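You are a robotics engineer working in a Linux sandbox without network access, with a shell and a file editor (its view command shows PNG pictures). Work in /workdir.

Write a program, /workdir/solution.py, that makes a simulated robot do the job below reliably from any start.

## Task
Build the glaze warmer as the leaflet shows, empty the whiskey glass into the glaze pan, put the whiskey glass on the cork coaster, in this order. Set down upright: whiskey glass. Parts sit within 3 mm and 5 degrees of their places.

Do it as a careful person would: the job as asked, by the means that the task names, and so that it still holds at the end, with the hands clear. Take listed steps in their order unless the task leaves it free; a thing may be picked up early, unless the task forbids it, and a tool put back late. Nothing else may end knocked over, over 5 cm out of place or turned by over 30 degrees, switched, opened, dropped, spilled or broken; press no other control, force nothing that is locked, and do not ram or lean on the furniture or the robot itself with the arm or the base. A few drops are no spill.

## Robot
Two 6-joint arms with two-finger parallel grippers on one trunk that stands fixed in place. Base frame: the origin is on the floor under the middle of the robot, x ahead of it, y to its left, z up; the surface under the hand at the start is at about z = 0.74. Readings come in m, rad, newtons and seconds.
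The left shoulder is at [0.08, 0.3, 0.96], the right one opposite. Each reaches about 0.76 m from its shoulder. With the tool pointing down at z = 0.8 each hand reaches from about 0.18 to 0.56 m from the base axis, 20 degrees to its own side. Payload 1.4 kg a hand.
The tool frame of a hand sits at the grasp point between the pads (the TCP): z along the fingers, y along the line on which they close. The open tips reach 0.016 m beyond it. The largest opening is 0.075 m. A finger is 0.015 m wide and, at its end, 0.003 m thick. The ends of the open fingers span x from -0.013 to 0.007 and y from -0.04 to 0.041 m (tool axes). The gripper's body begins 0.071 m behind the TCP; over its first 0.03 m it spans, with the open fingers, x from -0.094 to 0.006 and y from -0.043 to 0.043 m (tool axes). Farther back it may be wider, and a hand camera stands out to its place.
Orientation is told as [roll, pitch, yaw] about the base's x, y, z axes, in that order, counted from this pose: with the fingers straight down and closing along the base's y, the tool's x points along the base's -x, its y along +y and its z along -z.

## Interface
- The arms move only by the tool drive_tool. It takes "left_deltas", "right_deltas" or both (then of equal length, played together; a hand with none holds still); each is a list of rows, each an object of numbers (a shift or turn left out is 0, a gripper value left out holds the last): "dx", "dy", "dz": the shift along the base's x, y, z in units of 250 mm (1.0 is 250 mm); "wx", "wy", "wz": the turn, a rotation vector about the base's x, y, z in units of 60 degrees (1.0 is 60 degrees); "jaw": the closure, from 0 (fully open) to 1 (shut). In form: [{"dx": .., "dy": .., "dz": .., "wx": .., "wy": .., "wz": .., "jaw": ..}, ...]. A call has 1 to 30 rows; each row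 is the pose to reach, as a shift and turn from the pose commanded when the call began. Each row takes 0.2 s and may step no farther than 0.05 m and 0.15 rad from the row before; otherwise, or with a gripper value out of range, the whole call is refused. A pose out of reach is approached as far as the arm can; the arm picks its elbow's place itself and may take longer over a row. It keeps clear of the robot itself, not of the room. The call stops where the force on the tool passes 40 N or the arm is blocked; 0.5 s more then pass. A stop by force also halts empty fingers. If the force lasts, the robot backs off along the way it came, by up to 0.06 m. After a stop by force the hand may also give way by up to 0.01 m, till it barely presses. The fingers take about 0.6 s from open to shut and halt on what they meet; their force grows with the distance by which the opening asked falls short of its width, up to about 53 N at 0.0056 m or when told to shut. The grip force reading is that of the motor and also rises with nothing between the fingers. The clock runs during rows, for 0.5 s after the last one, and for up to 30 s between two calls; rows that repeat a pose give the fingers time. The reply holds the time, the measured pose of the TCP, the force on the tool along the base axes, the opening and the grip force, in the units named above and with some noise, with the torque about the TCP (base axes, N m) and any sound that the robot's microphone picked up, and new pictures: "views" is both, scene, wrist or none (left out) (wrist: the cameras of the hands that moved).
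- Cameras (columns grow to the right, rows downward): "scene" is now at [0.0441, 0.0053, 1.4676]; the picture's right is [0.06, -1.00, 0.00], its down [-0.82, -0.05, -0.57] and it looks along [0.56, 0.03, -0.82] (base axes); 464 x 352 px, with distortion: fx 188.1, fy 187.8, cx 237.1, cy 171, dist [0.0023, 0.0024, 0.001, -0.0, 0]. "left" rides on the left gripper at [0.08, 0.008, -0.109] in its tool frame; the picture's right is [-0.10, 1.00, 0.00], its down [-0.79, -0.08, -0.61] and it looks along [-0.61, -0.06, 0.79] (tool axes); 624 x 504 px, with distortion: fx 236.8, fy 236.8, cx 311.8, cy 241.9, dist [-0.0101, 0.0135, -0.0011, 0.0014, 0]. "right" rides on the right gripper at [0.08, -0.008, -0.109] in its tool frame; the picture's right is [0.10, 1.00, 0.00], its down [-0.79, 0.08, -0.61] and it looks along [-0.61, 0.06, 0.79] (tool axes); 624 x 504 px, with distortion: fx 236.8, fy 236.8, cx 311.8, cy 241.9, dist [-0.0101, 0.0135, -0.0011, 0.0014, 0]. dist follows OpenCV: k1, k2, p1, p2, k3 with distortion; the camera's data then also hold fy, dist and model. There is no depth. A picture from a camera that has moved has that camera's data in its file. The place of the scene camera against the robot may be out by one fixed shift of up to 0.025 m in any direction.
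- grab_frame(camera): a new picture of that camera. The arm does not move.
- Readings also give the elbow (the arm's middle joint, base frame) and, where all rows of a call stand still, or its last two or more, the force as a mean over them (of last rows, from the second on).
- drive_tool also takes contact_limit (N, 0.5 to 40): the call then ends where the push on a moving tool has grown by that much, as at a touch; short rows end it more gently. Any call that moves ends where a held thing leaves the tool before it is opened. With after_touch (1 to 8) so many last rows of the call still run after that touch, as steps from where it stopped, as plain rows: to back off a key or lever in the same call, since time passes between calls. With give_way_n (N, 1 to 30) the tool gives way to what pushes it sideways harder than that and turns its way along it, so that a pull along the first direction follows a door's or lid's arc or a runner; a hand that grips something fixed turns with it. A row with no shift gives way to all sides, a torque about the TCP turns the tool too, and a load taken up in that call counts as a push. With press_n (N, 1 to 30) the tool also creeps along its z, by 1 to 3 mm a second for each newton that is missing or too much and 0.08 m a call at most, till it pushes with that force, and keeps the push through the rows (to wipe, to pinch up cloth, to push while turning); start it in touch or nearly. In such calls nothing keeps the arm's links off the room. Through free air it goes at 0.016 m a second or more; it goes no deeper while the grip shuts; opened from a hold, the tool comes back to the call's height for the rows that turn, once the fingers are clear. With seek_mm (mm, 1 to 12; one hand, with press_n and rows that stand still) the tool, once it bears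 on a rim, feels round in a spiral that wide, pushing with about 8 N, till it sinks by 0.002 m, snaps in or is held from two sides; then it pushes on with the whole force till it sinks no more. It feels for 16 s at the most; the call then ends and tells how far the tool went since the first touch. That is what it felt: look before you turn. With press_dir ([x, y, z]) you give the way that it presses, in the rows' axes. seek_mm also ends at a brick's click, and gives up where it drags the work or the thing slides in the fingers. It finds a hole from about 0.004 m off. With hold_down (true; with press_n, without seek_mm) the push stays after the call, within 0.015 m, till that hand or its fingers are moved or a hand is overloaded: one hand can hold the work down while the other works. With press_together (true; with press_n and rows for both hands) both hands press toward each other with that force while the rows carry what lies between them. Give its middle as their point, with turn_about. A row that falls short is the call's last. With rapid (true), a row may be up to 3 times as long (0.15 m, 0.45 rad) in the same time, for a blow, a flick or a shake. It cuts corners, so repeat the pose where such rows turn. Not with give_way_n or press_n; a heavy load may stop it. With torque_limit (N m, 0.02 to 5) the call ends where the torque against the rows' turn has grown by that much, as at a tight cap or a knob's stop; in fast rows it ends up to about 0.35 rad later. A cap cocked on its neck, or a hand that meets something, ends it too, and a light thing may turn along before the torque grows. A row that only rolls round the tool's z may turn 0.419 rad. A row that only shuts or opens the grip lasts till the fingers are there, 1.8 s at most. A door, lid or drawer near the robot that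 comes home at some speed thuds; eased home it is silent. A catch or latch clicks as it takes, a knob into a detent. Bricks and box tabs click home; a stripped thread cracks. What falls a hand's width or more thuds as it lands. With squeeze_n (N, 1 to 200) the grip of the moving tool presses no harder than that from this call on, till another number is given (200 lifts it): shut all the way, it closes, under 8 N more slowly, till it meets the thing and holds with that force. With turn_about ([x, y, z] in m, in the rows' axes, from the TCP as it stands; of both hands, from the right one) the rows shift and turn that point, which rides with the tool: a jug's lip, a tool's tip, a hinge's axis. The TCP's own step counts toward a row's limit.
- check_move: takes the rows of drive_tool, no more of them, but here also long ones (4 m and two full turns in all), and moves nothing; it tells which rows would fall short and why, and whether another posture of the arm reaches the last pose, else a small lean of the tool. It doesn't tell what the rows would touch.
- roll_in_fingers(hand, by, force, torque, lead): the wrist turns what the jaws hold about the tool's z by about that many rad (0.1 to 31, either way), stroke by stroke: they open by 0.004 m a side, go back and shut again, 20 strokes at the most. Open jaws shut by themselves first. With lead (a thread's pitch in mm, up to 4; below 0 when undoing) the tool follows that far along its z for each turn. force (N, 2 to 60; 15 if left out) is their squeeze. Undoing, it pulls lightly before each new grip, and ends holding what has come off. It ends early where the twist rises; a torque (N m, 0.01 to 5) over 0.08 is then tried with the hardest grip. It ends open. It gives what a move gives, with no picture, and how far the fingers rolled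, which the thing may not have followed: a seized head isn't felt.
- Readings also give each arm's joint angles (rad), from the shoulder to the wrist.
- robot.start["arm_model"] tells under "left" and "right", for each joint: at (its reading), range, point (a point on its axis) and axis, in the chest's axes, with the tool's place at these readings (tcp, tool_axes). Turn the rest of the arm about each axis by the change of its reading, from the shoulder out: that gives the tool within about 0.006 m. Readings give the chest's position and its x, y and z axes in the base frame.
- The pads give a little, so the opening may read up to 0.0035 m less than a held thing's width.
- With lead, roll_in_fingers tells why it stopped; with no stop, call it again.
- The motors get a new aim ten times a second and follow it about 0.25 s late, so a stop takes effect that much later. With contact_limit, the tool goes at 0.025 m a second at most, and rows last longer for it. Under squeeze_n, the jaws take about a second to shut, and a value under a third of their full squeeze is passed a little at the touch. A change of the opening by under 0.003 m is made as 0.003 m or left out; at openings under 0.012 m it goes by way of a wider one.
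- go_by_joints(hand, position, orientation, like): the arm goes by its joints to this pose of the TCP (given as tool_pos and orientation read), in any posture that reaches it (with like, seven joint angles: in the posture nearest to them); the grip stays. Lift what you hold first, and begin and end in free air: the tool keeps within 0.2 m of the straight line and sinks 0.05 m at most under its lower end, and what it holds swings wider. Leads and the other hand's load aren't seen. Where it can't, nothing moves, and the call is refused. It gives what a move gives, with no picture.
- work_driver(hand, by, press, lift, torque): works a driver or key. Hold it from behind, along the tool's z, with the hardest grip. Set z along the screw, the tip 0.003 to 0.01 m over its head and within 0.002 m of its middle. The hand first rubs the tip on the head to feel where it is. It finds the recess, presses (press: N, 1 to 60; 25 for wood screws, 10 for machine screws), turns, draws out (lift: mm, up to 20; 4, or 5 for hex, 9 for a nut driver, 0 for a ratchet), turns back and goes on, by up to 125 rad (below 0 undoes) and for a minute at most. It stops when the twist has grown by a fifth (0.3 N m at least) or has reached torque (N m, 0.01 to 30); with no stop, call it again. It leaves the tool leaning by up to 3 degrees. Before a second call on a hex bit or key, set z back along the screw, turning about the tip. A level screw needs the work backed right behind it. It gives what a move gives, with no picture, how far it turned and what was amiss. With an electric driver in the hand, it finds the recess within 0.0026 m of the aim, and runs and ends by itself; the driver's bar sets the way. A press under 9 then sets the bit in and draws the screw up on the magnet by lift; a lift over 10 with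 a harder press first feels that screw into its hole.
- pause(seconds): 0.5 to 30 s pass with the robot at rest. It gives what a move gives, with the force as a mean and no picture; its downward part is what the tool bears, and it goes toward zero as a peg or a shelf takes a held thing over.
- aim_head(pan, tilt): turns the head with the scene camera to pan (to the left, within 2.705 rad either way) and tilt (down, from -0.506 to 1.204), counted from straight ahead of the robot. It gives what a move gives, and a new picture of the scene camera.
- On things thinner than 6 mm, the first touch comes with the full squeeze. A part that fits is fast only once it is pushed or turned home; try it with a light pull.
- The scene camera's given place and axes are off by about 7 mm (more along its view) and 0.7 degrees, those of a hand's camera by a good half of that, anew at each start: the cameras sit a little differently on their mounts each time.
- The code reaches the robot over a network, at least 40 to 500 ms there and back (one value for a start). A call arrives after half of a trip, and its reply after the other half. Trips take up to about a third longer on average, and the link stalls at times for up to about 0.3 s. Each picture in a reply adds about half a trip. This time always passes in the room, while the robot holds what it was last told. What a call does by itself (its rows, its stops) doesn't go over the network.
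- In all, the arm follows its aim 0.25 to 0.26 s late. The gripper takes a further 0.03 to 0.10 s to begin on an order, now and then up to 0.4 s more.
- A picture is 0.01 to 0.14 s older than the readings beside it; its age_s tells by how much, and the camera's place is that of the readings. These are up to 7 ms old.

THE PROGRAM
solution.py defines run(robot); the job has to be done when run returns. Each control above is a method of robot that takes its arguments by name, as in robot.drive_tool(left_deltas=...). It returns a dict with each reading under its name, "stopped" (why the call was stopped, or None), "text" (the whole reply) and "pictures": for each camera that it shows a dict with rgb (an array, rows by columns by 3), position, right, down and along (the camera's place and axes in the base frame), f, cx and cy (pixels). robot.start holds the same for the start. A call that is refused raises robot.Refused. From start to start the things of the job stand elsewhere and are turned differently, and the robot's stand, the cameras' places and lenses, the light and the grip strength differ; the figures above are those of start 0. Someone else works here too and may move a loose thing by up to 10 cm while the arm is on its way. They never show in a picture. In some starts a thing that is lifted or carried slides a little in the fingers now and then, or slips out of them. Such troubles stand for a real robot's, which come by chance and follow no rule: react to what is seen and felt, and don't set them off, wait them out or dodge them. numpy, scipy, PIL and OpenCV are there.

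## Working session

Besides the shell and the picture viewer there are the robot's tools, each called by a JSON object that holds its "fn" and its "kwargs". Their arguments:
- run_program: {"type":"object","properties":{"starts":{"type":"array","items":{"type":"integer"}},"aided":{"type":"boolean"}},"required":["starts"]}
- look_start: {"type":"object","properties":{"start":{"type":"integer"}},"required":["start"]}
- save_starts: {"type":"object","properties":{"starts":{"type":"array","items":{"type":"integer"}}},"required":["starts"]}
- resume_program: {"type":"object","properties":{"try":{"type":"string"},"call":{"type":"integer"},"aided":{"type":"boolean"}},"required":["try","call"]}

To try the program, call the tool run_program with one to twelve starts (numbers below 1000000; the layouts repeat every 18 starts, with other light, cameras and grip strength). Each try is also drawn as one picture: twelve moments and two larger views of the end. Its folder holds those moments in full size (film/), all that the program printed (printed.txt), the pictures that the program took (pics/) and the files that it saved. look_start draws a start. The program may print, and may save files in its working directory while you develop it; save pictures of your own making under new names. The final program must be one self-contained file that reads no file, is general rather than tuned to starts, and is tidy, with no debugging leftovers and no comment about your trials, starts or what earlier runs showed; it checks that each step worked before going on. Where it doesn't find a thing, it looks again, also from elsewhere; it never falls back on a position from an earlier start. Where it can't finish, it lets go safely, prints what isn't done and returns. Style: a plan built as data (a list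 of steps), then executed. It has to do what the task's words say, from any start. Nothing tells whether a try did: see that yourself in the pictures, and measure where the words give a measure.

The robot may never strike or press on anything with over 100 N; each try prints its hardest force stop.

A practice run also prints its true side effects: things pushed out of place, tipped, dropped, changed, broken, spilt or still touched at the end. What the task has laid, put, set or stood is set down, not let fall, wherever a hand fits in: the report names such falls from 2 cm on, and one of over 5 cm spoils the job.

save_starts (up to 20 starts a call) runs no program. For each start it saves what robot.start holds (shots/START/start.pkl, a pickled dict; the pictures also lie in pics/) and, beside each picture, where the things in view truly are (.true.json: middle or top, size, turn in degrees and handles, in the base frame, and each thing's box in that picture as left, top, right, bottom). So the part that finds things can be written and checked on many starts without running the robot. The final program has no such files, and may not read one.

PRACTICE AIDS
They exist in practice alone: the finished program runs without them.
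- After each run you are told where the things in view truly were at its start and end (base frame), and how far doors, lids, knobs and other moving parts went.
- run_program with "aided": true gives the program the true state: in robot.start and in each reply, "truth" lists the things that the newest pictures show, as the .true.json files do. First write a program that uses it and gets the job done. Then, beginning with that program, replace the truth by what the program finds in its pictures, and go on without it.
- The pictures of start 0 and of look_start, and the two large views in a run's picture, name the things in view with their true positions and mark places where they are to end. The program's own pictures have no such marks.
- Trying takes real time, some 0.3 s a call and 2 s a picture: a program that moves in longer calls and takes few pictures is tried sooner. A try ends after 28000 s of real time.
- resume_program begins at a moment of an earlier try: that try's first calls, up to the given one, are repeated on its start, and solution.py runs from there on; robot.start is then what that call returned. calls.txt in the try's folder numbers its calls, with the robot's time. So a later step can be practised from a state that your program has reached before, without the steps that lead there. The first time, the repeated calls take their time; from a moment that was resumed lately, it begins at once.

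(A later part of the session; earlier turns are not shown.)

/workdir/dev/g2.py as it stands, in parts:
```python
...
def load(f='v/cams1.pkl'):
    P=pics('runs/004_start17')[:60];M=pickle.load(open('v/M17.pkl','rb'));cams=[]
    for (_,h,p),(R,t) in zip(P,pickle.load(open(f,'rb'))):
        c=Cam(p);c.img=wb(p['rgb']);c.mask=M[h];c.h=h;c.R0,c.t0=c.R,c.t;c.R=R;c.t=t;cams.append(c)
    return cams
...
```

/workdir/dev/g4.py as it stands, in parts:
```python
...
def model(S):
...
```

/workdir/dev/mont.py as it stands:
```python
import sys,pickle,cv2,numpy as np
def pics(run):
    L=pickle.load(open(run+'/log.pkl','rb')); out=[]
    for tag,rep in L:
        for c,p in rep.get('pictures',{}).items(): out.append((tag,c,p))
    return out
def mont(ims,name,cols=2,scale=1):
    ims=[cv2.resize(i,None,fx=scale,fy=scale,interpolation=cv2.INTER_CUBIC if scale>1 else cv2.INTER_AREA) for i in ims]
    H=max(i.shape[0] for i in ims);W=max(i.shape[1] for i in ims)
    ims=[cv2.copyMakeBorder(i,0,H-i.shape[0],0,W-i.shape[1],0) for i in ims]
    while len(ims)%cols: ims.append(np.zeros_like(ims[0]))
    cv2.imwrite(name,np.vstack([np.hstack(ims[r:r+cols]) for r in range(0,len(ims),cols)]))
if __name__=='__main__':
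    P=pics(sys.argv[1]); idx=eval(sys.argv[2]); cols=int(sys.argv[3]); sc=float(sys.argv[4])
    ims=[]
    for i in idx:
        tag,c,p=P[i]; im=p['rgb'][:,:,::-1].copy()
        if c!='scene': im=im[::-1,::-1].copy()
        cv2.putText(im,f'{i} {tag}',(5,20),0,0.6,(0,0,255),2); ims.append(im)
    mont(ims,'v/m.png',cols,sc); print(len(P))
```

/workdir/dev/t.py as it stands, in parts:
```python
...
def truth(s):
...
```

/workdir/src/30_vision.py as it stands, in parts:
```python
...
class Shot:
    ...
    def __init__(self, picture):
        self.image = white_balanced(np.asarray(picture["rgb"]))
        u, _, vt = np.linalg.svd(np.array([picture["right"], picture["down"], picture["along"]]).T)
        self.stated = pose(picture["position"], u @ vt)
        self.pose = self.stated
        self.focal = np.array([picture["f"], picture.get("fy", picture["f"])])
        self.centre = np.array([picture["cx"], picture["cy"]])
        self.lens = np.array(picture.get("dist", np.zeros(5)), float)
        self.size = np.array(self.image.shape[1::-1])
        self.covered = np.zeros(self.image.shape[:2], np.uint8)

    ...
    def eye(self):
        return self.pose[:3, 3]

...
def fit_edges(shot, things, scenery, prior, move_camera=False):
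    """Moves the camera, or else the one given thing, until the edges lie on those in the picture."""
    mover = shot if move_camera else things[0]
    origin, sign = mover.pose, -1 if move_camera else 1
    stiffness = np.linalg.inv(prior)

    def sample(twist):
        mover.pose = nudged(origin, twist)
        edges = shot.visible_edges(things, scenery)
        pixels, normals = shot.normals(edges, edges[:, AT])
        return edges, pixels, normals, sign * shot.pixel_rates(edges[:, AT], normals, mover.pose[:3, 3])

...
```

```bash
cd /workdir; export OMP_NUM_THREADS=1 OPENBLAS_NUM_THREADS=1; cp -r src dev/src_v0
cat > src/10_geometry.py <<'E'
"""Builds the glaze warmer, empties the whiskey glass into its pan and sets the glass on the coaster.

Every part has a small 3D model whose edges are fitted to the pictures. The board and the parts on
it calibrate each arm as it works; a part in the hand is measured against the warmer and steered
into its place. Lengths are in metres, poses are 4 x 4 matrices in the base frame, or stacks of them.
"""
import itertools

import cv2
import numpy as np
from scipy.spatial.transform import Rotation

# ------------------------------------------------------------------------------------------ poses

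X_AXIS, Y_AXIS, UP = np.eye(3)
DEG = np.pi / 180
FINGERS_DOWN = np.diag([-1.0, 1.0, -1.0])
inverse = np.linalg.inv


def norm(v):
    return np.linalg.norm(v, axis=-1)


def unit(v):
    v = np.asarray(v, float)
    return v / (norm(v)[..., None] + 1e-12)


def wrap(angle):
    return (angle + np.pi) % (2 * np.pi) - np.pi


def times(amounts, vector):
    return np.asarray(amounts, float)[..., None] * vector


def turn(vector):
    vector = np.asarray(vector, float)
    return Rotation.from_rotvec(vector.reshape(-1, 3)).as_matrix().reshape(vector.shape + (3,))


def turn_vector(R):
    return Rotation.from_matrix(R.reshape(-1, 3, 3)).as_rotvec().reshape(R.shape[:-1])


def pose(position=(0, 0, 0), R=np.eye(3)):
    T = np.zeros(np.broadcast_shapes(np.shape(position)[:-1], R.shape[:-2]) + (4, 4))
    T[..., :3, :3], T[..., :3, 3], T[..., 3, 3] = R, position, 1
    return T


def origin(T):
    return T[..., :3, 3]


def axes(T):
    return T[..., :3, :3]


def upright(position=(0, 0, 0), yaw=0.0):
    return pose(position, turn(times(yaw, UP)))


def carry(T, points):
    """One point, or a list of points, given in the frame T."""
    points = np.asarray(points, float)
    if points.ndim == 1:
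        return axes(T) @ points + origin(T)
    return points @ axes(T).swapaxes(-1, -2) + origin(T)[..., None, :]


def shifted(T, by):
    return pose(origin(T) + by, axes(T))


def nudged(T, twist):
    """T shifted by twist[:3] and turned about its own origin by twist[3:], in base axes."""
    return pose(origin(T) + twist[..., :3], turn(twist[..., 3:]) @ axes(T))


def twist_between(A, B):
    """The twist that nudges A onto B."""
    return np.concatenate([origin(B) - origin(A), turn_vector(axes(B) @ axes(A).swapaxes(-1, -2))], -1)


def yaw_of(T):
    return np.arctan2(T[..., 1, 0] - T[..., 0, 1], T[..., 0, 0] + T[..., 1, 1])


def tilt_of(T):
    return np.arccos(np.clip(T[..., 2, 2], -1, 1))


def tool_axes(heading, lean, roll=0.0):
    """Fingers leaning from straight down towards a heading, then rolled about that heading."""
    return turn(times(heading, UP)) @ turn(times(roll, X_AXIS)) @ turn(times(lean, -Y_AXIS)) @ FINGERS_DOWN


def orthonormal(R):
    u, _, vt = np.linalg.svd(R)
    return u @ vt


def spread(shift, angle, frame=np.eye(3)):
    """Covariance of a twist from standard deviations along and about the axes of a frame."""
    root = np.kron(np.eye(2), frame) @ np.diag(np.r_[np.ones(3) * shift, np.ones(3) * angle] + 1e-6)
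    return root @ root.T


def combinations(*choices):
    """Every combination of the given values, as one array for each kind."""
    return np.array(list(itertools.product(*choices)), float).T


E
cat > src/40_kinematics.py <<'E'
# ------------------------------------------------------------------------------------- kinematics

JOINTS = [0, 1, 3, 4, 5, 6]


class Chain:
    """An arm as its motors tell it: a swivel, three joints in one upright plane, a swing and a roll.

    Its angles are zero with all links pointing straight up and the swing and roll in their middle.
    """

    def __init__(self, model, chest):
        points = np.array(model["point"])[JOINTS] + chest
        roll_axis = unit(model["axis"][-1])
        wrist = points[5] + roll_axis * ((points[4] - points[5]) @ roll_axis)
        tool = pose(np.array(model["tcp"]) + chest, orthonormal(np.array(model["tool_axes"]).T))
        self.shoulder = np.r_[points[0, :2], points[1, 2]]
        self.outset = norm(points[1] - self.shoulder)
        self.lengths = norm(np.diff([*points[1:4], wrist], axis=0))
        self.wrist_in_tool = carry(inverse(tool), wrist)
        zero = self.solve(tool) - np.array(model["at"])[JOINTS]
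        self.limits = np.array(model["range"])[JOINTS].T + zero

    def joints(self, angles):
        """Where the shoulder, the elbow, the end of the forearm and the wrist are."""
        out = np.stack([np.cos(angles[..., :1]), np.sin(angles[..., :1]), 0 * angles[..., :1]], -1)
        pitch = np.cumsum(angles[..., 1:4], -1)[..., None]
        links = self.lengths[:, None] * (np.sin(pitch) * out + np.cos(pitch) * UP)
        return self.shoulder + np.cumsum(np.concatenate([self.outset * out, links], -2), -2)

    def forward(self, angles):
        R = (turn(times(angles[..., 0], UP)) @ turn(times(angles[..., 1:4].sum(-1) - np.pi, Y_AXIS))
             @ turn(times(angles[..., 4], -X_AXIS)) @ turn(times(angles[..., 5], -UP)) @ FINGERS_DOWN)
        return pose(self.joints(angles)[..., 3, :] - R @ self.wrist_in_tool, R)

    def solve(self, tool):
        """Joint angles for a tool pose; out of reach, the elbow comes out stretched."""
        wrist = carry(tool, self.wrist_in_tool) - self.shoulder
        swivel = np.arctan2(wrist[..., 1], wrist[..., 0])
        R = turn(times(swivel, -UP)) @ axes(tool) @ FINGERS_DOWN
        pitch = np.arctan2(R[..., 0, 2], R[..., 2, 2]) + np.pi
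        swing, roll = np.arcsin(np.clip(R[..., 1, 2], -1, 1)), -np.arctan2(R[..., 1, 0], R[..., 1, 1])
        upper, fore, last = self.lengths
        out, up = norm(wrist[..., :2]) - self.outset - last * np.sin(pitch), wrist[..., 2] - last * np.cos(pitch)
        elbow = np.arccos(np.clip((out ** 2 + up ** 2 - upper ** 2 - fore ** 2) / (2 * upper * fore), -1, 1))
        lift = np.arctan2(out, up) - np.arctan2(fore * np.sin(elbow), upper + fore * np.cos(elbow))
        return np.stack([swivel, lift, elbow, pitch - lift - elbow, swing, roll], -1)

    def slack(self, angles):
        """How far the nearest joint is from its end, or the elbow or wrist from lining up."""
        ends = np.minimum(angles - self.limits[0], self.limits[1] - angles).min(-1)
        return np.minimum(ends, np.minimum(0.5 * (angles[..., 2] - 0.2), 1.35 - np.abs(angles[..., 4])))


class Calibration:
    """A Kalman filter for where the tool truly is at given joint readings.

    Its state holds joint offsets, a shift and tilt of the shoulder, a twist of the tool, the sag of
    shoulder and elbow, and a remainder that holds only near the present posture.
    """

    OFFSETS, SHOULDER, TOOL, SAG, LOCAL = slice(0, 6), slice(6, 12), slice(12, 18), slice(18, 20), slice(20, 26)
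    LOCAL_SPREAD = np.r_[[0.0015] * 3, [0.003] * 3]

    def __init__(self, chain):
        self.chain = chain
        self.state = np.zeros(26)
        self.covariance = np.diag(np.r_[0.012, 0.012, 0.015, 0.035, 0.035, 0.035,
                                        0.010, 0.010, 0.005, 0.003, 0.003, 0.001,
                                        [0.0015] * 3, [0.003] * 3, 0.02, 0.03, self.LOCAL_SPREAD] ** 2)

    def tool(self, angles, state=None):
        state = self.state if state is None else state
        joints = self.chain.joints(angles)
        levers = norm(joints[..., 3:, :2] - joints[..., :2, :2]) - [0.4, 0.25]
        angles = angles + state[..., self.OFFSETS] + (state[..., self.SAG] * levers) @ np.eye(6)[1:3]
        shoulder = pose(self.chain.shoulder)
        tool = nudged(shoulder, state[..., self.SHOULDER]) @ inverse(shoulder) @ self.chain.forward(angles)
        return nudged(tool @ nudged(pose(), state[..., self.TOOL]), state[..., self.LOCAL])

    def angles_for(self, target):
        """The joint readings that truly put the tool at a pose."""
        angles = self.chain.solve(target)
        for _ in range(3):
            angles = self.chain.solve(nudged(target, twist_between(self.tool(angles), self.chain.forward(angles))))
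        return angles

    def rates(self, angles, mount):
        """Twist of the camera per unit of each state."""
        varied = self.tool(angles, self.state + 1e-5 * np.eye(len(self.state)))
        return twist_between(self.tool(angles) @ mount, varied @ mount).T / 1e-5

    def age(self, distance):
        """Forgets the local remainder as the hand moves on."""
        keep = np.ones(len(self.state))
        keep[self.LOCAL] = 0.97 * np.exp(-distance / 0.2)
        self.state *= keep
        self.covariance *= np.outer(keep, keep)
        self.covariance[self.LOCAL, self.LOCAL] += np.diag((1 - keep[self.LOCAL] ** 2) * self.LOCAL_SPREAD ** 2)

    def learn(self, rates, fit):
        prior = rates @ self.covariance @ rates.T
        gain = self.covariance @ rates.T @ np.linalg.inv(prior)
        self.state = self.state + gain @ fit.twist
        self.covariance = self.covariance - gain @ (prior - fit.covariance) @ gain.T


E
python3 - <<'E'
import re
p='/workdir/src/30_vision.py';s=open(p).read()
s=s.replace('''        u, _, vt = np.linalg.svd(np.array([picture["right"], picture["down"], picture["along"]]).T)
        self.stated = pose(picture["position"], u @ vt)
        self.pose = self.stated
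''','''        self.pose = pose(picture["position"], orthonormal(np.c_[picture["right"], picture["down"], picture["along"]]))
''')
s=s.replace("origin, sign = mover.pose","start, sign = mover.pose").replace("nudged(origin,","nudged(start,")
open(p,'w').write(s)
E
cat > dev/k2.py <<'E'
exec(open('/workdir/dev/t.py').read())
L=pickle.load(open('/workdir/runs/004_start17/log.pkl','rb'));st=L[-1][1]
for h in('right','left'):
    c=Chain(st['arm_model'][h],np.array(st['chest position']));print(c.shoulder,c.outset,c.lengths,c.wrist_in_tool);print(c.limits)
    D=[]
    for t,r in L[:-1]:
        T=pose(r[h+'_tool_pos'],Rotation.from_euler('xyz',r[h+'_orientation']).as_matrix()@FINGERS_DOWN)
        q=c.solve(T);assert abs(c.forward(q)-T).max()<1e-9
        D.append(q-np.array(r[h+'_joint angles'])[JOINTS])
    print(np.mean(D,0),np.std(D,0))
    cal=Calibration(c);cal.state=np.random.multivariate_normal(cal.state,cal.covariance)
    t=time.time();print(twist_between(cal.tool(cal.angles_for(T)),T),cal.rates(q,pose()).shape,time.time()-t)
E
python3 dev/k2.py
```

```text
[ 0.0599 -0.3     0.96  ] 0.020000249998437525 [0.264  0.2523 0.074 ] [-0.044  -0.     -0.1664]
[[-2.583  -1.5358 -0.2056 -1.2954 -1.5359 -2.0594]
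 [ 3.0195  2.0596  2.8138  1.7764  1.5359  2.0596]]
[-0.0002  0.0003 -0.2413  0.2409 -1.5709 -0.0002] [0.0006 0.0008 0.0011 0.0014 0.0008 0.0008]
[-0. -0. -0. -0. -0. -0.] (6, 26) 0.001957416534423828
[0.0599 0.3    0.96  ] 0.020000000000000004 [0.264  0.2522 0.074 ] [-0.0439 -0.     -0.1663]
[[-2.5759 -1.536  -0.205  -1.2958 -1.5267 -2.0525]
 [ 3.0267  2.0594  2.8144  1.776   1.545   2.0664]]
[-0.4264  0.0009 -0.241   0.2399 -1.4682  0.168 ] [0.6334 0.0009 0.001  0.0007 0.3954 1.0663]
[-0. -0. -0.  0. -0.  0.] (6, 26) 0.0017096996307373047
```

```bash
cd /workdir; export OMP_NUM_THREADS=1 OPENBLAS_NUM_THREADS=1; python3 - <<'E'
import pickle,numpy as np
s=pickle.load(open('/workdir/shots/0/start.pkl','rb'))
for k,v in s['arm_model']['left'].items(): print(k,v)
E
```

```text
at [-0.00419, 0.46705, 0.0, 1.6085, 1.08525, 1.56486, -0.00332]
range [[-2.58309, 3.01942], [-1.53589, 2.05949], [0.0, 0.0], [0.03491, 3.05433], [-1.53589, 1.53589], [0.03491, 3.10669], [-2.05949, 2.05949]]
point [[0.06, 0.3, -0.0409], [0.08, 0.3001, 0.0], [0.08, 0.3001, 0.0], [0.1989, 0.3005, 0.2357], [0.4423, 0.3015, 0.1698], [0.4804, 0.3017, 0.095], [0.4402, 0.3014, 0.0605]]
axis [[0.0, 0.0, -1.0], [-0.0041, 1.0, 0.0], [0.0, 0.0, 0.0], [-0.0041, 1.0, 0.0], [-0.0041, 1.0, 0.0], [0.9998, 0.0041, -0.0193], [0.0192, 0.0059, 0.9998]]
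slides [False, False, False, False, False, False, False]
tcp [0.3937, 0.3005, -0.0696]
tool_axes [[-0.9998, -0.0009, 0.0192], [-0.001, 1.0, -0.0059], [-0.0192, -0.0059, -0.9998]]
```

```bash
cd /workdir; export OMP_NUM_THREADS=1 OPENBLAS_NUM_THREADS=1; python3 - <<'E'
p='/workdir/src/40_kinematics.py';s=open(p).read()
s=s.replace('''        roll_axis = unit(model["axis"][-1])
        wrist = points[5] + roll_axis * ((points[4] - points[5]) @ roll_axis)
''','''        axis = unit(np.array(model["axis"])[JOINTS])
        wrist = points[5] + axis[5] * ((points[4] - points[5]) @ axis[5])
''')
s=s.replace('''        zero = self.solve(tool) - np.array(model["at"])[JOINTS]
        self.limits = np.array(model["range"])[JOINTS].T + zero
''','''        sense = np.sign((axis * [UP, Y_AXIS, Y_AXIS, Y_AXIS, -X_AXIS, -UP]).sum(1))
        travel = (np.array(model["range"]).T - model["at"])[:, JOINTS]
        self.limits = self.solve(tool) + np.sort(sense * travel, axis=0)
''')
open(p,'w').write(s)
E
python3 dev/k2.py
cat > dev/pour0.py <<'E'
exec(open('/workdir/dev/t.py').read())
st=pickle.load(open('/workdir/shots/0/start.pkl','rb'))
C={h:Chain(st['arm_model'][h],np.array(st['chest position'])) for h in('left','right')}
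th=np.arange(0,121,10)*DEG
for s in (1,2,10,17,12,0,14):
  B=truth(s)['base'][:3,3]
  for h,c in C.items():
    out=[]
    for L in (45,55):
      for psimax in (30,45,60,75):
        az,psi=combinations(np.arange(0,360,10)*DEG,np.array([-1,1])*psimax*DEG)
        az=az[:,None];psi=psi[:,None]
        inset=.03
        d=np.stack([np.cos(az),np.sin(az),0*az],-1)
        lipz=.913+.012+np.minimum(.08*np.cos(th),inset/np.tan(th+1e-6)).clip(0)
        lip=np.r_[B[:2],0]-d*(.061-inset)+lipz[:,None]*UP
        G=pose(lip,turn(times(az,UP))@turn(times(th,Y_AXIS)))@pose((-.026,0,-.03))@pose(R=tool_axes(psi,L*DEG))
        sl=c.slack(c.solve(G))[:,2:].min(1);i=sl.argmax()
        out.append(f"L{L} p{psi[i,0]/DEG:+.0f} az{az[i,0]/DEG:.0f} {sl[i]:+.2f}")
    print(s,h,' | '.join(out))
E
python3 dev/pour0.py
```

```text
[ 0.0599 -0.3     0.96  ] 0.020000249998437525 [0.264  0.2523 0.074 ] [-0.044  -0.     -0.1664]
[[-2.583  -1.5358 -0.2056 -1.2954 -1.5359 -2.0594]
 [ 3.0195  2.0596  2.8138  1.7764  1.5359  2.0596]]
[-0.0002  0.0003 -0.2413  0.2409 -1.5709 -0.0002] [0.0006 0.0008 0.0011 0.0014 0.0008 0.0008]
[ 0.  0. -0. -0. -0. -0.] (6, 26) 0.0024309158325195312
[0.0599 0.3    0.96  ] 0.020000000000000004 [0.264  0.2522 0.074 ] [-0.0439 -0.     -0.1663]
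[[-3.0195 -1.536  -0.205  -1.2958 -1.5358 -2.0595]
 [ 2.583   2.0594  2.8144  1.776   1.536   2.0595]]
[-0.4264  0.0009 -0.241   0.2399 -1.4682  0.168 ] [0.6334 0.0009 0.001  0.0007 0.3954 1.0663]
[ 0.  0.  0.  0.  0. -0.] (6, 26) 0.0019271373748779297
1 left L45 p-30 az40 -0.10 | L45 p-45 az40 -0.10 | L45 p-60 az130 -0.20 | L45 p-75 az90 -0.10 | L55 p-30 az40 -0.10 | L55 p-45 az30 -0.10 | L55 p-60 az30 -0.10 | L55 p-75 az90 -0.10
1 right L45 p-30 az100 -0.10 | L45 p-45 az100 -0.03 | L45 p-60 az180 -0.21 | L45 p-75 az150 -0.10 | L55 p-30 az100 -0.10 | L55 p-45 az100 +0.13 | L55 p-60 az90 +0.02 | L55 p-75 az150 -0.07
2 left L45 p-30 az50 -0.10 | L45 p+45 az240 -0.10 | L45 p-60 az130 -0.21 | L45 p-75 az100 -0.10 | L55 p-30 az40 -0.10 | L55 p-45 az30 -0.10 | L55 p-60 az30 -0.10 | L55 p-75 az90 -0.10
2 right L45 p-30 az110 -0.10 | L45 p-45 az100 -0.10 | L45 p+60 az220 -0.21 | L45 p-75 az150 -0.10 | L55 p-30 az100 -0.10 | L55 p+45 az300 +0.12 | L55 p+60 az310 +0.03 | L55 p+75 az260 -0.10
10 left L45 p-30 az60 -0.10 | L45 p-45 az50 -0.10 | L45 p+60 az170 -0.21 | L45 p-75 az100 -0.10 | L55 p-30 az50 -0.10 | L55 p-45 az40 -0.10 | L55 p+60 az260 +0.02 | L55 p-75 az100 -0.10
10 right L45 p-30 az110 -0.10 | L45 p-45 az110 -0.10 | L45 p+60 az230 -0.21 | L45 p-75 az160 -0.10 | L55 p-30 az110 -0.10 | L55 p-45 az100 -0.10 | L55 p+60 az320 +0.01 | L55 p-75 az160 -0.10
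17 left L45 p-30 az60 +0.05 | L45 p-45 az50 -0.02 | L45 p-60 az120 -0.22 | L45 p+75 az210 -0.18 | L55 p-30 az60 +0.22 | L55 p-45 az50 +0.14 | L55 p+60 az250 +0.02 | L55 p-75 az120 -0.04
17 right L45 p-30 az130 -0.00 | L45 p-45 az120 -0.09 | L45 p+60 az240 -0.21 | L45 p-75 az160 -0.13 | L55 p-30 az130 +0.17 | L55 p+45 az310 +0.11 | L55 p-60 az110 -0.02 | L55 p-75 az190 -0.02
12 left L45 p-30 az40 -0.10 | L45 p-45 az30 -0.10 | L45 p+60 az150 -0.21 | L45 p-75 az80 -0.10 | L55 p-30 az30 -0.10 | L55 p+45 az230 +0.13 | L55 p+60 az240 +0.03 | L55 p+75 az190 -0.10
12 right L45 p-30 az120 +0.04 | L45 p-45 az110 -0.04 | L45 p+60 az220 -0.21 | L45 p-75 az130 -0.38 | L55 p-30 az120 +0.21 | L55 p-45 az110 +0.13 | L55 p-60 az100 +0.03 | L55 p+75 az290 -0.21
0 left L45 p+30 az240 -0.03 | L45 p-45 az50 -0.05 | L45 p+60 az170 -0.22 | L45 p+75 az190 -0.06 | L55 p+30 az240 +0.14 | L55 p+45 az240 +0.14 | L55 p-60 az40 +0.02 | L55 p-75 az110 -0.04
0 right L45 p-30 az120 -0.10 | L45 p-45 az120 -0.03 | L45 p+60 az240 -0.22 | L45 p+75 az260 -0.07 | L55 p-30 az120 +0.13 | L55 p+45 az310 +0.16 | L55 p-60 az110 +0.01 | L55 p+75 az260 -0.06
14 left L45 p-30 az60 -0.10 | L45 p-45 az50 -0.08 | L45 p-60 az130 -0.21 | L45 p-75 az100 -0.10 | L55 p-30 az50 -0.10 | L55 p-45 az50 +0.09 | L55 p-60 az40 -0.01 | L55 p-75 az100 -0.08
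14 right L45 p-30 az120 -0.10 | L45 p+45 az310 -0.10 | L45 p+60 az230 -0.21 | L45 p-75 az170 -0.10 | L55 p-30 az110 -0.10 | L55 p+45 az310 +0.13 | L55 p+60 az320 +0.02 | L55 p-75 az160 -0.08
```

```bash
cd /workdir; export OMP_NUM_THREADS=1 OPENBLAS_NUM_THREADS=1; cat > dev/pour0.py <<'E'
exec(open('/workdir/dev/t.py').read())
st=pickle.load(open('/workdir/shots/0/start.pkl','rb'))
C={h:Chain(st['arm_model'][h],np.array(st['chest position'])) for h in('left','right')}
th=np.arange(15,106,10)*DEG;u=np.linspace(0,1,len(th))
for s in (1,2,10,17,12,0,14):
  B=truth(s)['base'][:3,3]
  for h,c in C.items():
    out=[]
    for L in (50,55,60,65):
        az,daz,psi,p1=combinations(np.arange(0,360,10)*DEG,np.array([-30,0,30])*DEG,np.array([-60,-50,-40,40,50,60])*DEG,[1,.75,.5])
        azz=az[:,None]+daz[:,None]*u;ps=psi[:,None]*(1+(p1[:,None]-1)*u)
        inset=.035
        d=np.stack([np.cos(azz),np.sin(azz),0*azz],-1)
        lipz=.913+.012+np.minimum(.08*np.cos(th),inset/np.tan(th+1e-6)).clip(0)
        lip=np.r_[B[:2],0]-d*(.061-inset)+lipz[:,None]*UP
        G=pose(lip,turn(times(azz,UP))@turn(times(th,Y_AXIS)))@pose((-.026,0,-.025))@pose(R=tool_axes(ps,L*DEG))
        q=c.solve(G);sl=c.slack(q).min(1);i=sl.argmax()
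        out.append(f"L{L} p{psi[i]/DEG:+.0f}x{p1[i]} az{az[i]/DEG:.0f}{daz[i]/DEG:+.0f} {sl[i]:+.2f}")
    print(s,h,' | '.join(out))
print(q[i]/DEG)
E
python3 dev/pour0.py
```

```text
1 left L50 p-60x1.0 az0+30 -0.10 | L55 p-60x1.0 az0+30 -0.10 | L60 p-60x1.0 az0+30 -0.10 | L65 p-60x1.0 az0+30 -0.10
1 right L50 p-60x0.75 az80+30 +0.31 | L55 p-60x0.75 az80+30 +0.37 | L60 p+60x0.75 az290+0 +0.44 | L65 p+60x0.75 az290+0 +0.48
2 left L50 p-60x1.0 az0+30 -0.10 | L55 p-60x1.0 az0+30 -0.10 | L60 p-60x1.0 az30+30 -0.06 | L65 p-60x1.0 az30+30 +0.15
2 right L50 p-60x1.0 az80+30 +0.26 | L55 p-60x1.0 az80+30 +0.31 | L60 p+60x1.0 az300+0 +0.39 | L65 p-60x0.75 az110+0 +0.43
10 left L50 p-60x1.0 az40+30 +0.13 | L55 p-60x1.0 az50+0 +0.24 | L60 p-60x1.0 az50+0 +0.33 | L65 p-60x1.0 az50+0 +0.40
10 right L50 p+60x1.0 az0-30 -0.10 | L55 p-60x1.0 az100+30 +0.17 | L60 p-60x1.0 az110+0 +0.26 | L65 p-60x1.0 az110+0 +0.34
17 left L50 p-40x1.0 az30+30 +0.36 | L55 p-40x0.5 az30+30 +0.45 | L60 p+50x0.5 az230+0 +0.52 | L65 p-60x0.5 az20+30 +0.53
17 right L50 p+40x0.75 az330-30 +0.38 | L55 p+50x0.5 az330-30 +0.42 | L60 p-60x0.5 az100+30 +0.50 | L65 p-60x0.5 az100+30 +0.53
12 left L50 p-60x0.75 az20+30 +0.25 | L55 p-60x1.0 az10+30 +0.32 | L60 p+60x1.0 az230+0 +0.40 | L65 p-60x0.75 az40+0 +0.43
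12 right L50 p+50x0.5 az280+0 +0.39 | L55 p-40x0.5 az90+30 +0.44 | L60 p-40x0.5 az90+30 +0.54 | L65 p+40x0.5 az320-30 +0.61
0 left L50 p+60x0.5 az230+0 +0.37 | L55 p-60x0.5 az30+30 +0.43 | L60 p-60x0.5 az60+0 +0.47 | L65 p+50x0.75 az240+0 +0.52
0 right L50 p-60x0.5 az130+0 +0.35 | L55 p-60x0.5 az130+0 +0.41 | L60 p+60x0.75 az310+0 +0.44 | L65 p+60x0.75 az310+0 +0.52
14 left L50 p+60x0.75 az240+0 +0.29 | L55 p-60x0.75 az30+30 +0.36 | L60 p-60x0.75 az30+30 +0.42 | L65 p+50x1.0 az250+0 +0.46
14 right L50 p-60x0.75 az100+30 +0.26 | L55 p-60x1.0 az90+30 +0.33 | L60 p+60x1.0 az310+0 +0.41 | L65 p-60x0.75 az120+0 +0.43
[[ 21.9829  32.8766  64.0258  28.7936 -25.7592 -32.6154]
 [ 23.988   33.1192  61.5274  33.6129 -19.3907 -40.9771]
 [ 26.2408  33.9316  62.901   33.4795 -12.4063 -48.52  ]
 [ 28.6857  34.8148  63.2089  33.9569  -4.9194 -55.3883]
 [ 31.2537  35.8819  63.0048  34.4791   2.9612 -61.7274]
 [ 33.8658  37.2527  62.6252  34.6501  11.1313 -67.6841]
 [ 36.4377  38.9993  62.2088  34.2674  19.4911 -73.4145]
 [ 38.885   41.1585  61.8348  33.1559  27.9464 -79.1026]
 [ 41.1288  43.5438  61.1993  31.6484  36.4073 -84.9923]
 [ 43.0996  46.0408  60.554   29.294   44.7804 -91.4522]]
```

```bash
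cd /workdir; df -h . | tail -1; du -sh runs/* shots; ls runs/005_start2 runs/005_start2/pics | head -40; head -c 900 runs/005_start2/calls.txt; cat runs/005_start2/pics/001_right.json 2>/dev/null | head -c 600; cat runs/005_start2/printed.txt | tail -38
```

```text
/dev/vda        252G  1.7G   80G   3% /
1020K	runs/002_start1
21M	runs/003_start4
89M	runs/004_start17
23M	runs/005_start2
195M	shots
runs/005_start2:
calls.txt
film
film.png
log.pkl
pics
printed.txt
solution.py

runs/005_start2/pics:
000_left.json
000_left.png
000_right.json
000_right.png
000_scene.json
000_scene.png
002_right.json
002_right.png
003_right.json
003_right.png
005_right.json
005_right.png
006_right.json
006_right.png
007_right.json
007_right.png
009_right.json
009_right.png
013_left.json
013_left.png
014_left.json
014_left.png
016_left.json
016_left.png
017_left.json
017_left.png
018_left.json
018_left.png
020_left.json
020_left.png
1 3.4 s drive_tool
2 4.9 s drive_tool
3 6.7 s drive_tool
4 8.6 s drive_tool
5 10.4 s drive_tool
6 12.0 s drive_tool
7 14.0 s drive_tool
8 17.4 s drive_tool
9 20.8 s drive_tool
10 22.3 s drive_tool
11 24.1 s drive_tool
12 25.9 s drive_tool
13 27.7 s drive_tool
14 29.5 s drive_tool
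15 31.5 s drive_tool
16 34.9 s drive_tool
17 37.5 s drive_tool
18 38.2 s drive_tool
19 39.0 s drive_tool
20 39.8 s drive_tool
21 40.5 s drive_tool
22 41.3 s drive_tool
23 42.1 s drive_tool
24 42.8 s drive_tool
25 43.6 s drive_tool
26 44.3 s drive_tool
27 45.1 s drive_tool
28 45.9 s drive_tool
29 46.6 s drive_tool
30 47.4 s drive_tool
31 48.1 s drive_tool
32 48.9 s drive_tool
33 49.7 s drive_tool
34 50.5 s drive_tool
35 51.2 s drive_tool
36 52.0 s drive_tool
37 52.7 s drive_tool
38 53.5 s drive_tool
39 54.3 s drive_tool
40 55.0 s drive_tool
41 55.8 s drive_tool
42 56.5 s drive_tool
43 57.3 s drive_tool
44 58.1 s left 1.0 0.0 45.0 29.5
left 0 0.0749 0.1 31.5
0 1 [ 0.5 -1.2  0.7] [0.14 0.13 0.22] [-0.6, 0.1, -0.6]
0 2 [2.1 0.1 1.4] [0.18 0.01 0.26] [-1.1, -1.2, -0.2]
0 3 [2.6 0.4 1.4] [0.18 0.01 0.26] [0.0, -0.1, 0.7]
0 4 [ 3.2 -0.3  1.6] [0.18 0.01 0.14] [-0.3, -1.6, -0.3]
0 3 [3.4 0.3 1.2] [0.27 0.01 0.33] [0.1, -0.4, -0.5]
0 2 [2.6 0.4 0.5] [0.18 0.13 0.26] [-0.1, 0.0, -0.6]
0 1 [ 1.9 -0.1 -0.5] [0.09 0.18 0.3 ] [0.1, 0.1, -1.1]
0 0 [ 0.6 -0.4 -2.4] [-0.    0.41  0.23] [1.4, 1.6, 0.7]
0 -1 [-0.4 -0.8 -3.9] [-0.18  0.59  0.15] [0.1, -1.0, 0.5]
0 -2 [-1.7 -0.8 -3.9] [-0.18  0.59  0.15] [0.8, 0.5, -0.3]
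0 -1 [-1.7 -0.9 -4. ] [-0.18  0.59  0.15] [0.5, 0.8, -0.2]
0 0 [-1.2 -1.2 -3.8] [-0.18  0.59  0.15] [-0.2, 0.0, -1.1]
1 1 [-1.1 -0.2 -3. ] [-0.09  0.47  0.1 ] [-0.8, -0.9, 0.1]
1 2 [-0.4  0.6 -1.4] [-0.    0.3   0.11] [-1.0, -2.4, 0.2]
1 3 [-0.5  1.4 -1.1] [0.09 0.3  0.18] [-0.6, -0.3, 0.1]
1 4 [-0.1  2.3 -0.1] [0.09 0.18 0.18] [0.2, 0.3, -0.1]
1 3 [-0.1  2.3  0. ] [0.09 0.18 0.18] [-0.7, -0.9, 0.2]
1 2 [0. 2. 0.] [0.09 0.18 0.07] [-0.7, -0.1, -0.1]
1 1 [ 0.1  1.2 -0.5] [0.09 0.18 0.07] [-0.8, 0.0, 1.0]
1 0 [ 0.1  0.1 -1. ] [ 0.05  0.18 -0.08] [1.8, 0.4, -0.4]
1 -1 [-0.6 -0.1 -2.2] [0.   0.41 0.  ] [0.5, 0.4, -0.4]
1 -2 [-1.3 -1.  -3.3] [-0.09  0.47 -0.07] [0.2, 0.1, 0.4]
1 -1 [-1.  -0.2 -3.2] [-0.09  0.47 -0.07] [-1.6, -1.3, -1.0]
1 0 [-1.   0.  -2.9] [-0.09  0.41 -0.07] [-1.2, 0.2, 0.9]
2 1 [ 0.  -0.5 -1.5] [ 0.    0.3  -0.11] [-1.1, 0.1, 0.3]
2 2 [ 0.   0.1 -0.7] [ 0.    0.3  -0.11] [-1.3, 0.0, 0.1]
2 3 [-0.7  0.2 -0.6] [0.  0.3 0. ] [0.2, 0.4, -0.4]
2 4 [0.  0.2 0.6] [0.  0.3 0. ] [-0.9, 0.4, 0.0]
2 3 [0.  0.2 0.7] [0.  0.3 0. ] [-0.7, -0.3, 0.0]
2 2 [ 0.2 -0.1  0.9] [0.  0.3 0. ] [0.8, 0.2, -0.1]
2 1 [-0.2  0.4  0.2] [0.  0.3 0. ] [0.3, 0.1, -0.7]
2 0 [-0.9  0.  -1.5] [-0.09  0.41 -0.07] [-0.2, 0.0, -0.6]
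2 -1 [-0.8  0.  -1.6] [-0.09  0.41 -0.07] [-0.1, 0.1, -0.4]
2 -2 [-0.4  0.2 -1.5] [0.  0.3 0. ] [1.0, 0.3, -0.3]
2 -1 [-0.4  0.2 -1.5] [0.  0.3 0. ] [0.6, -0.5, -0.1]
2 0 [-0.2  0.2 -1.4] [0.  0.3 0. ] [-1.8, 0.2, 0.4]
```

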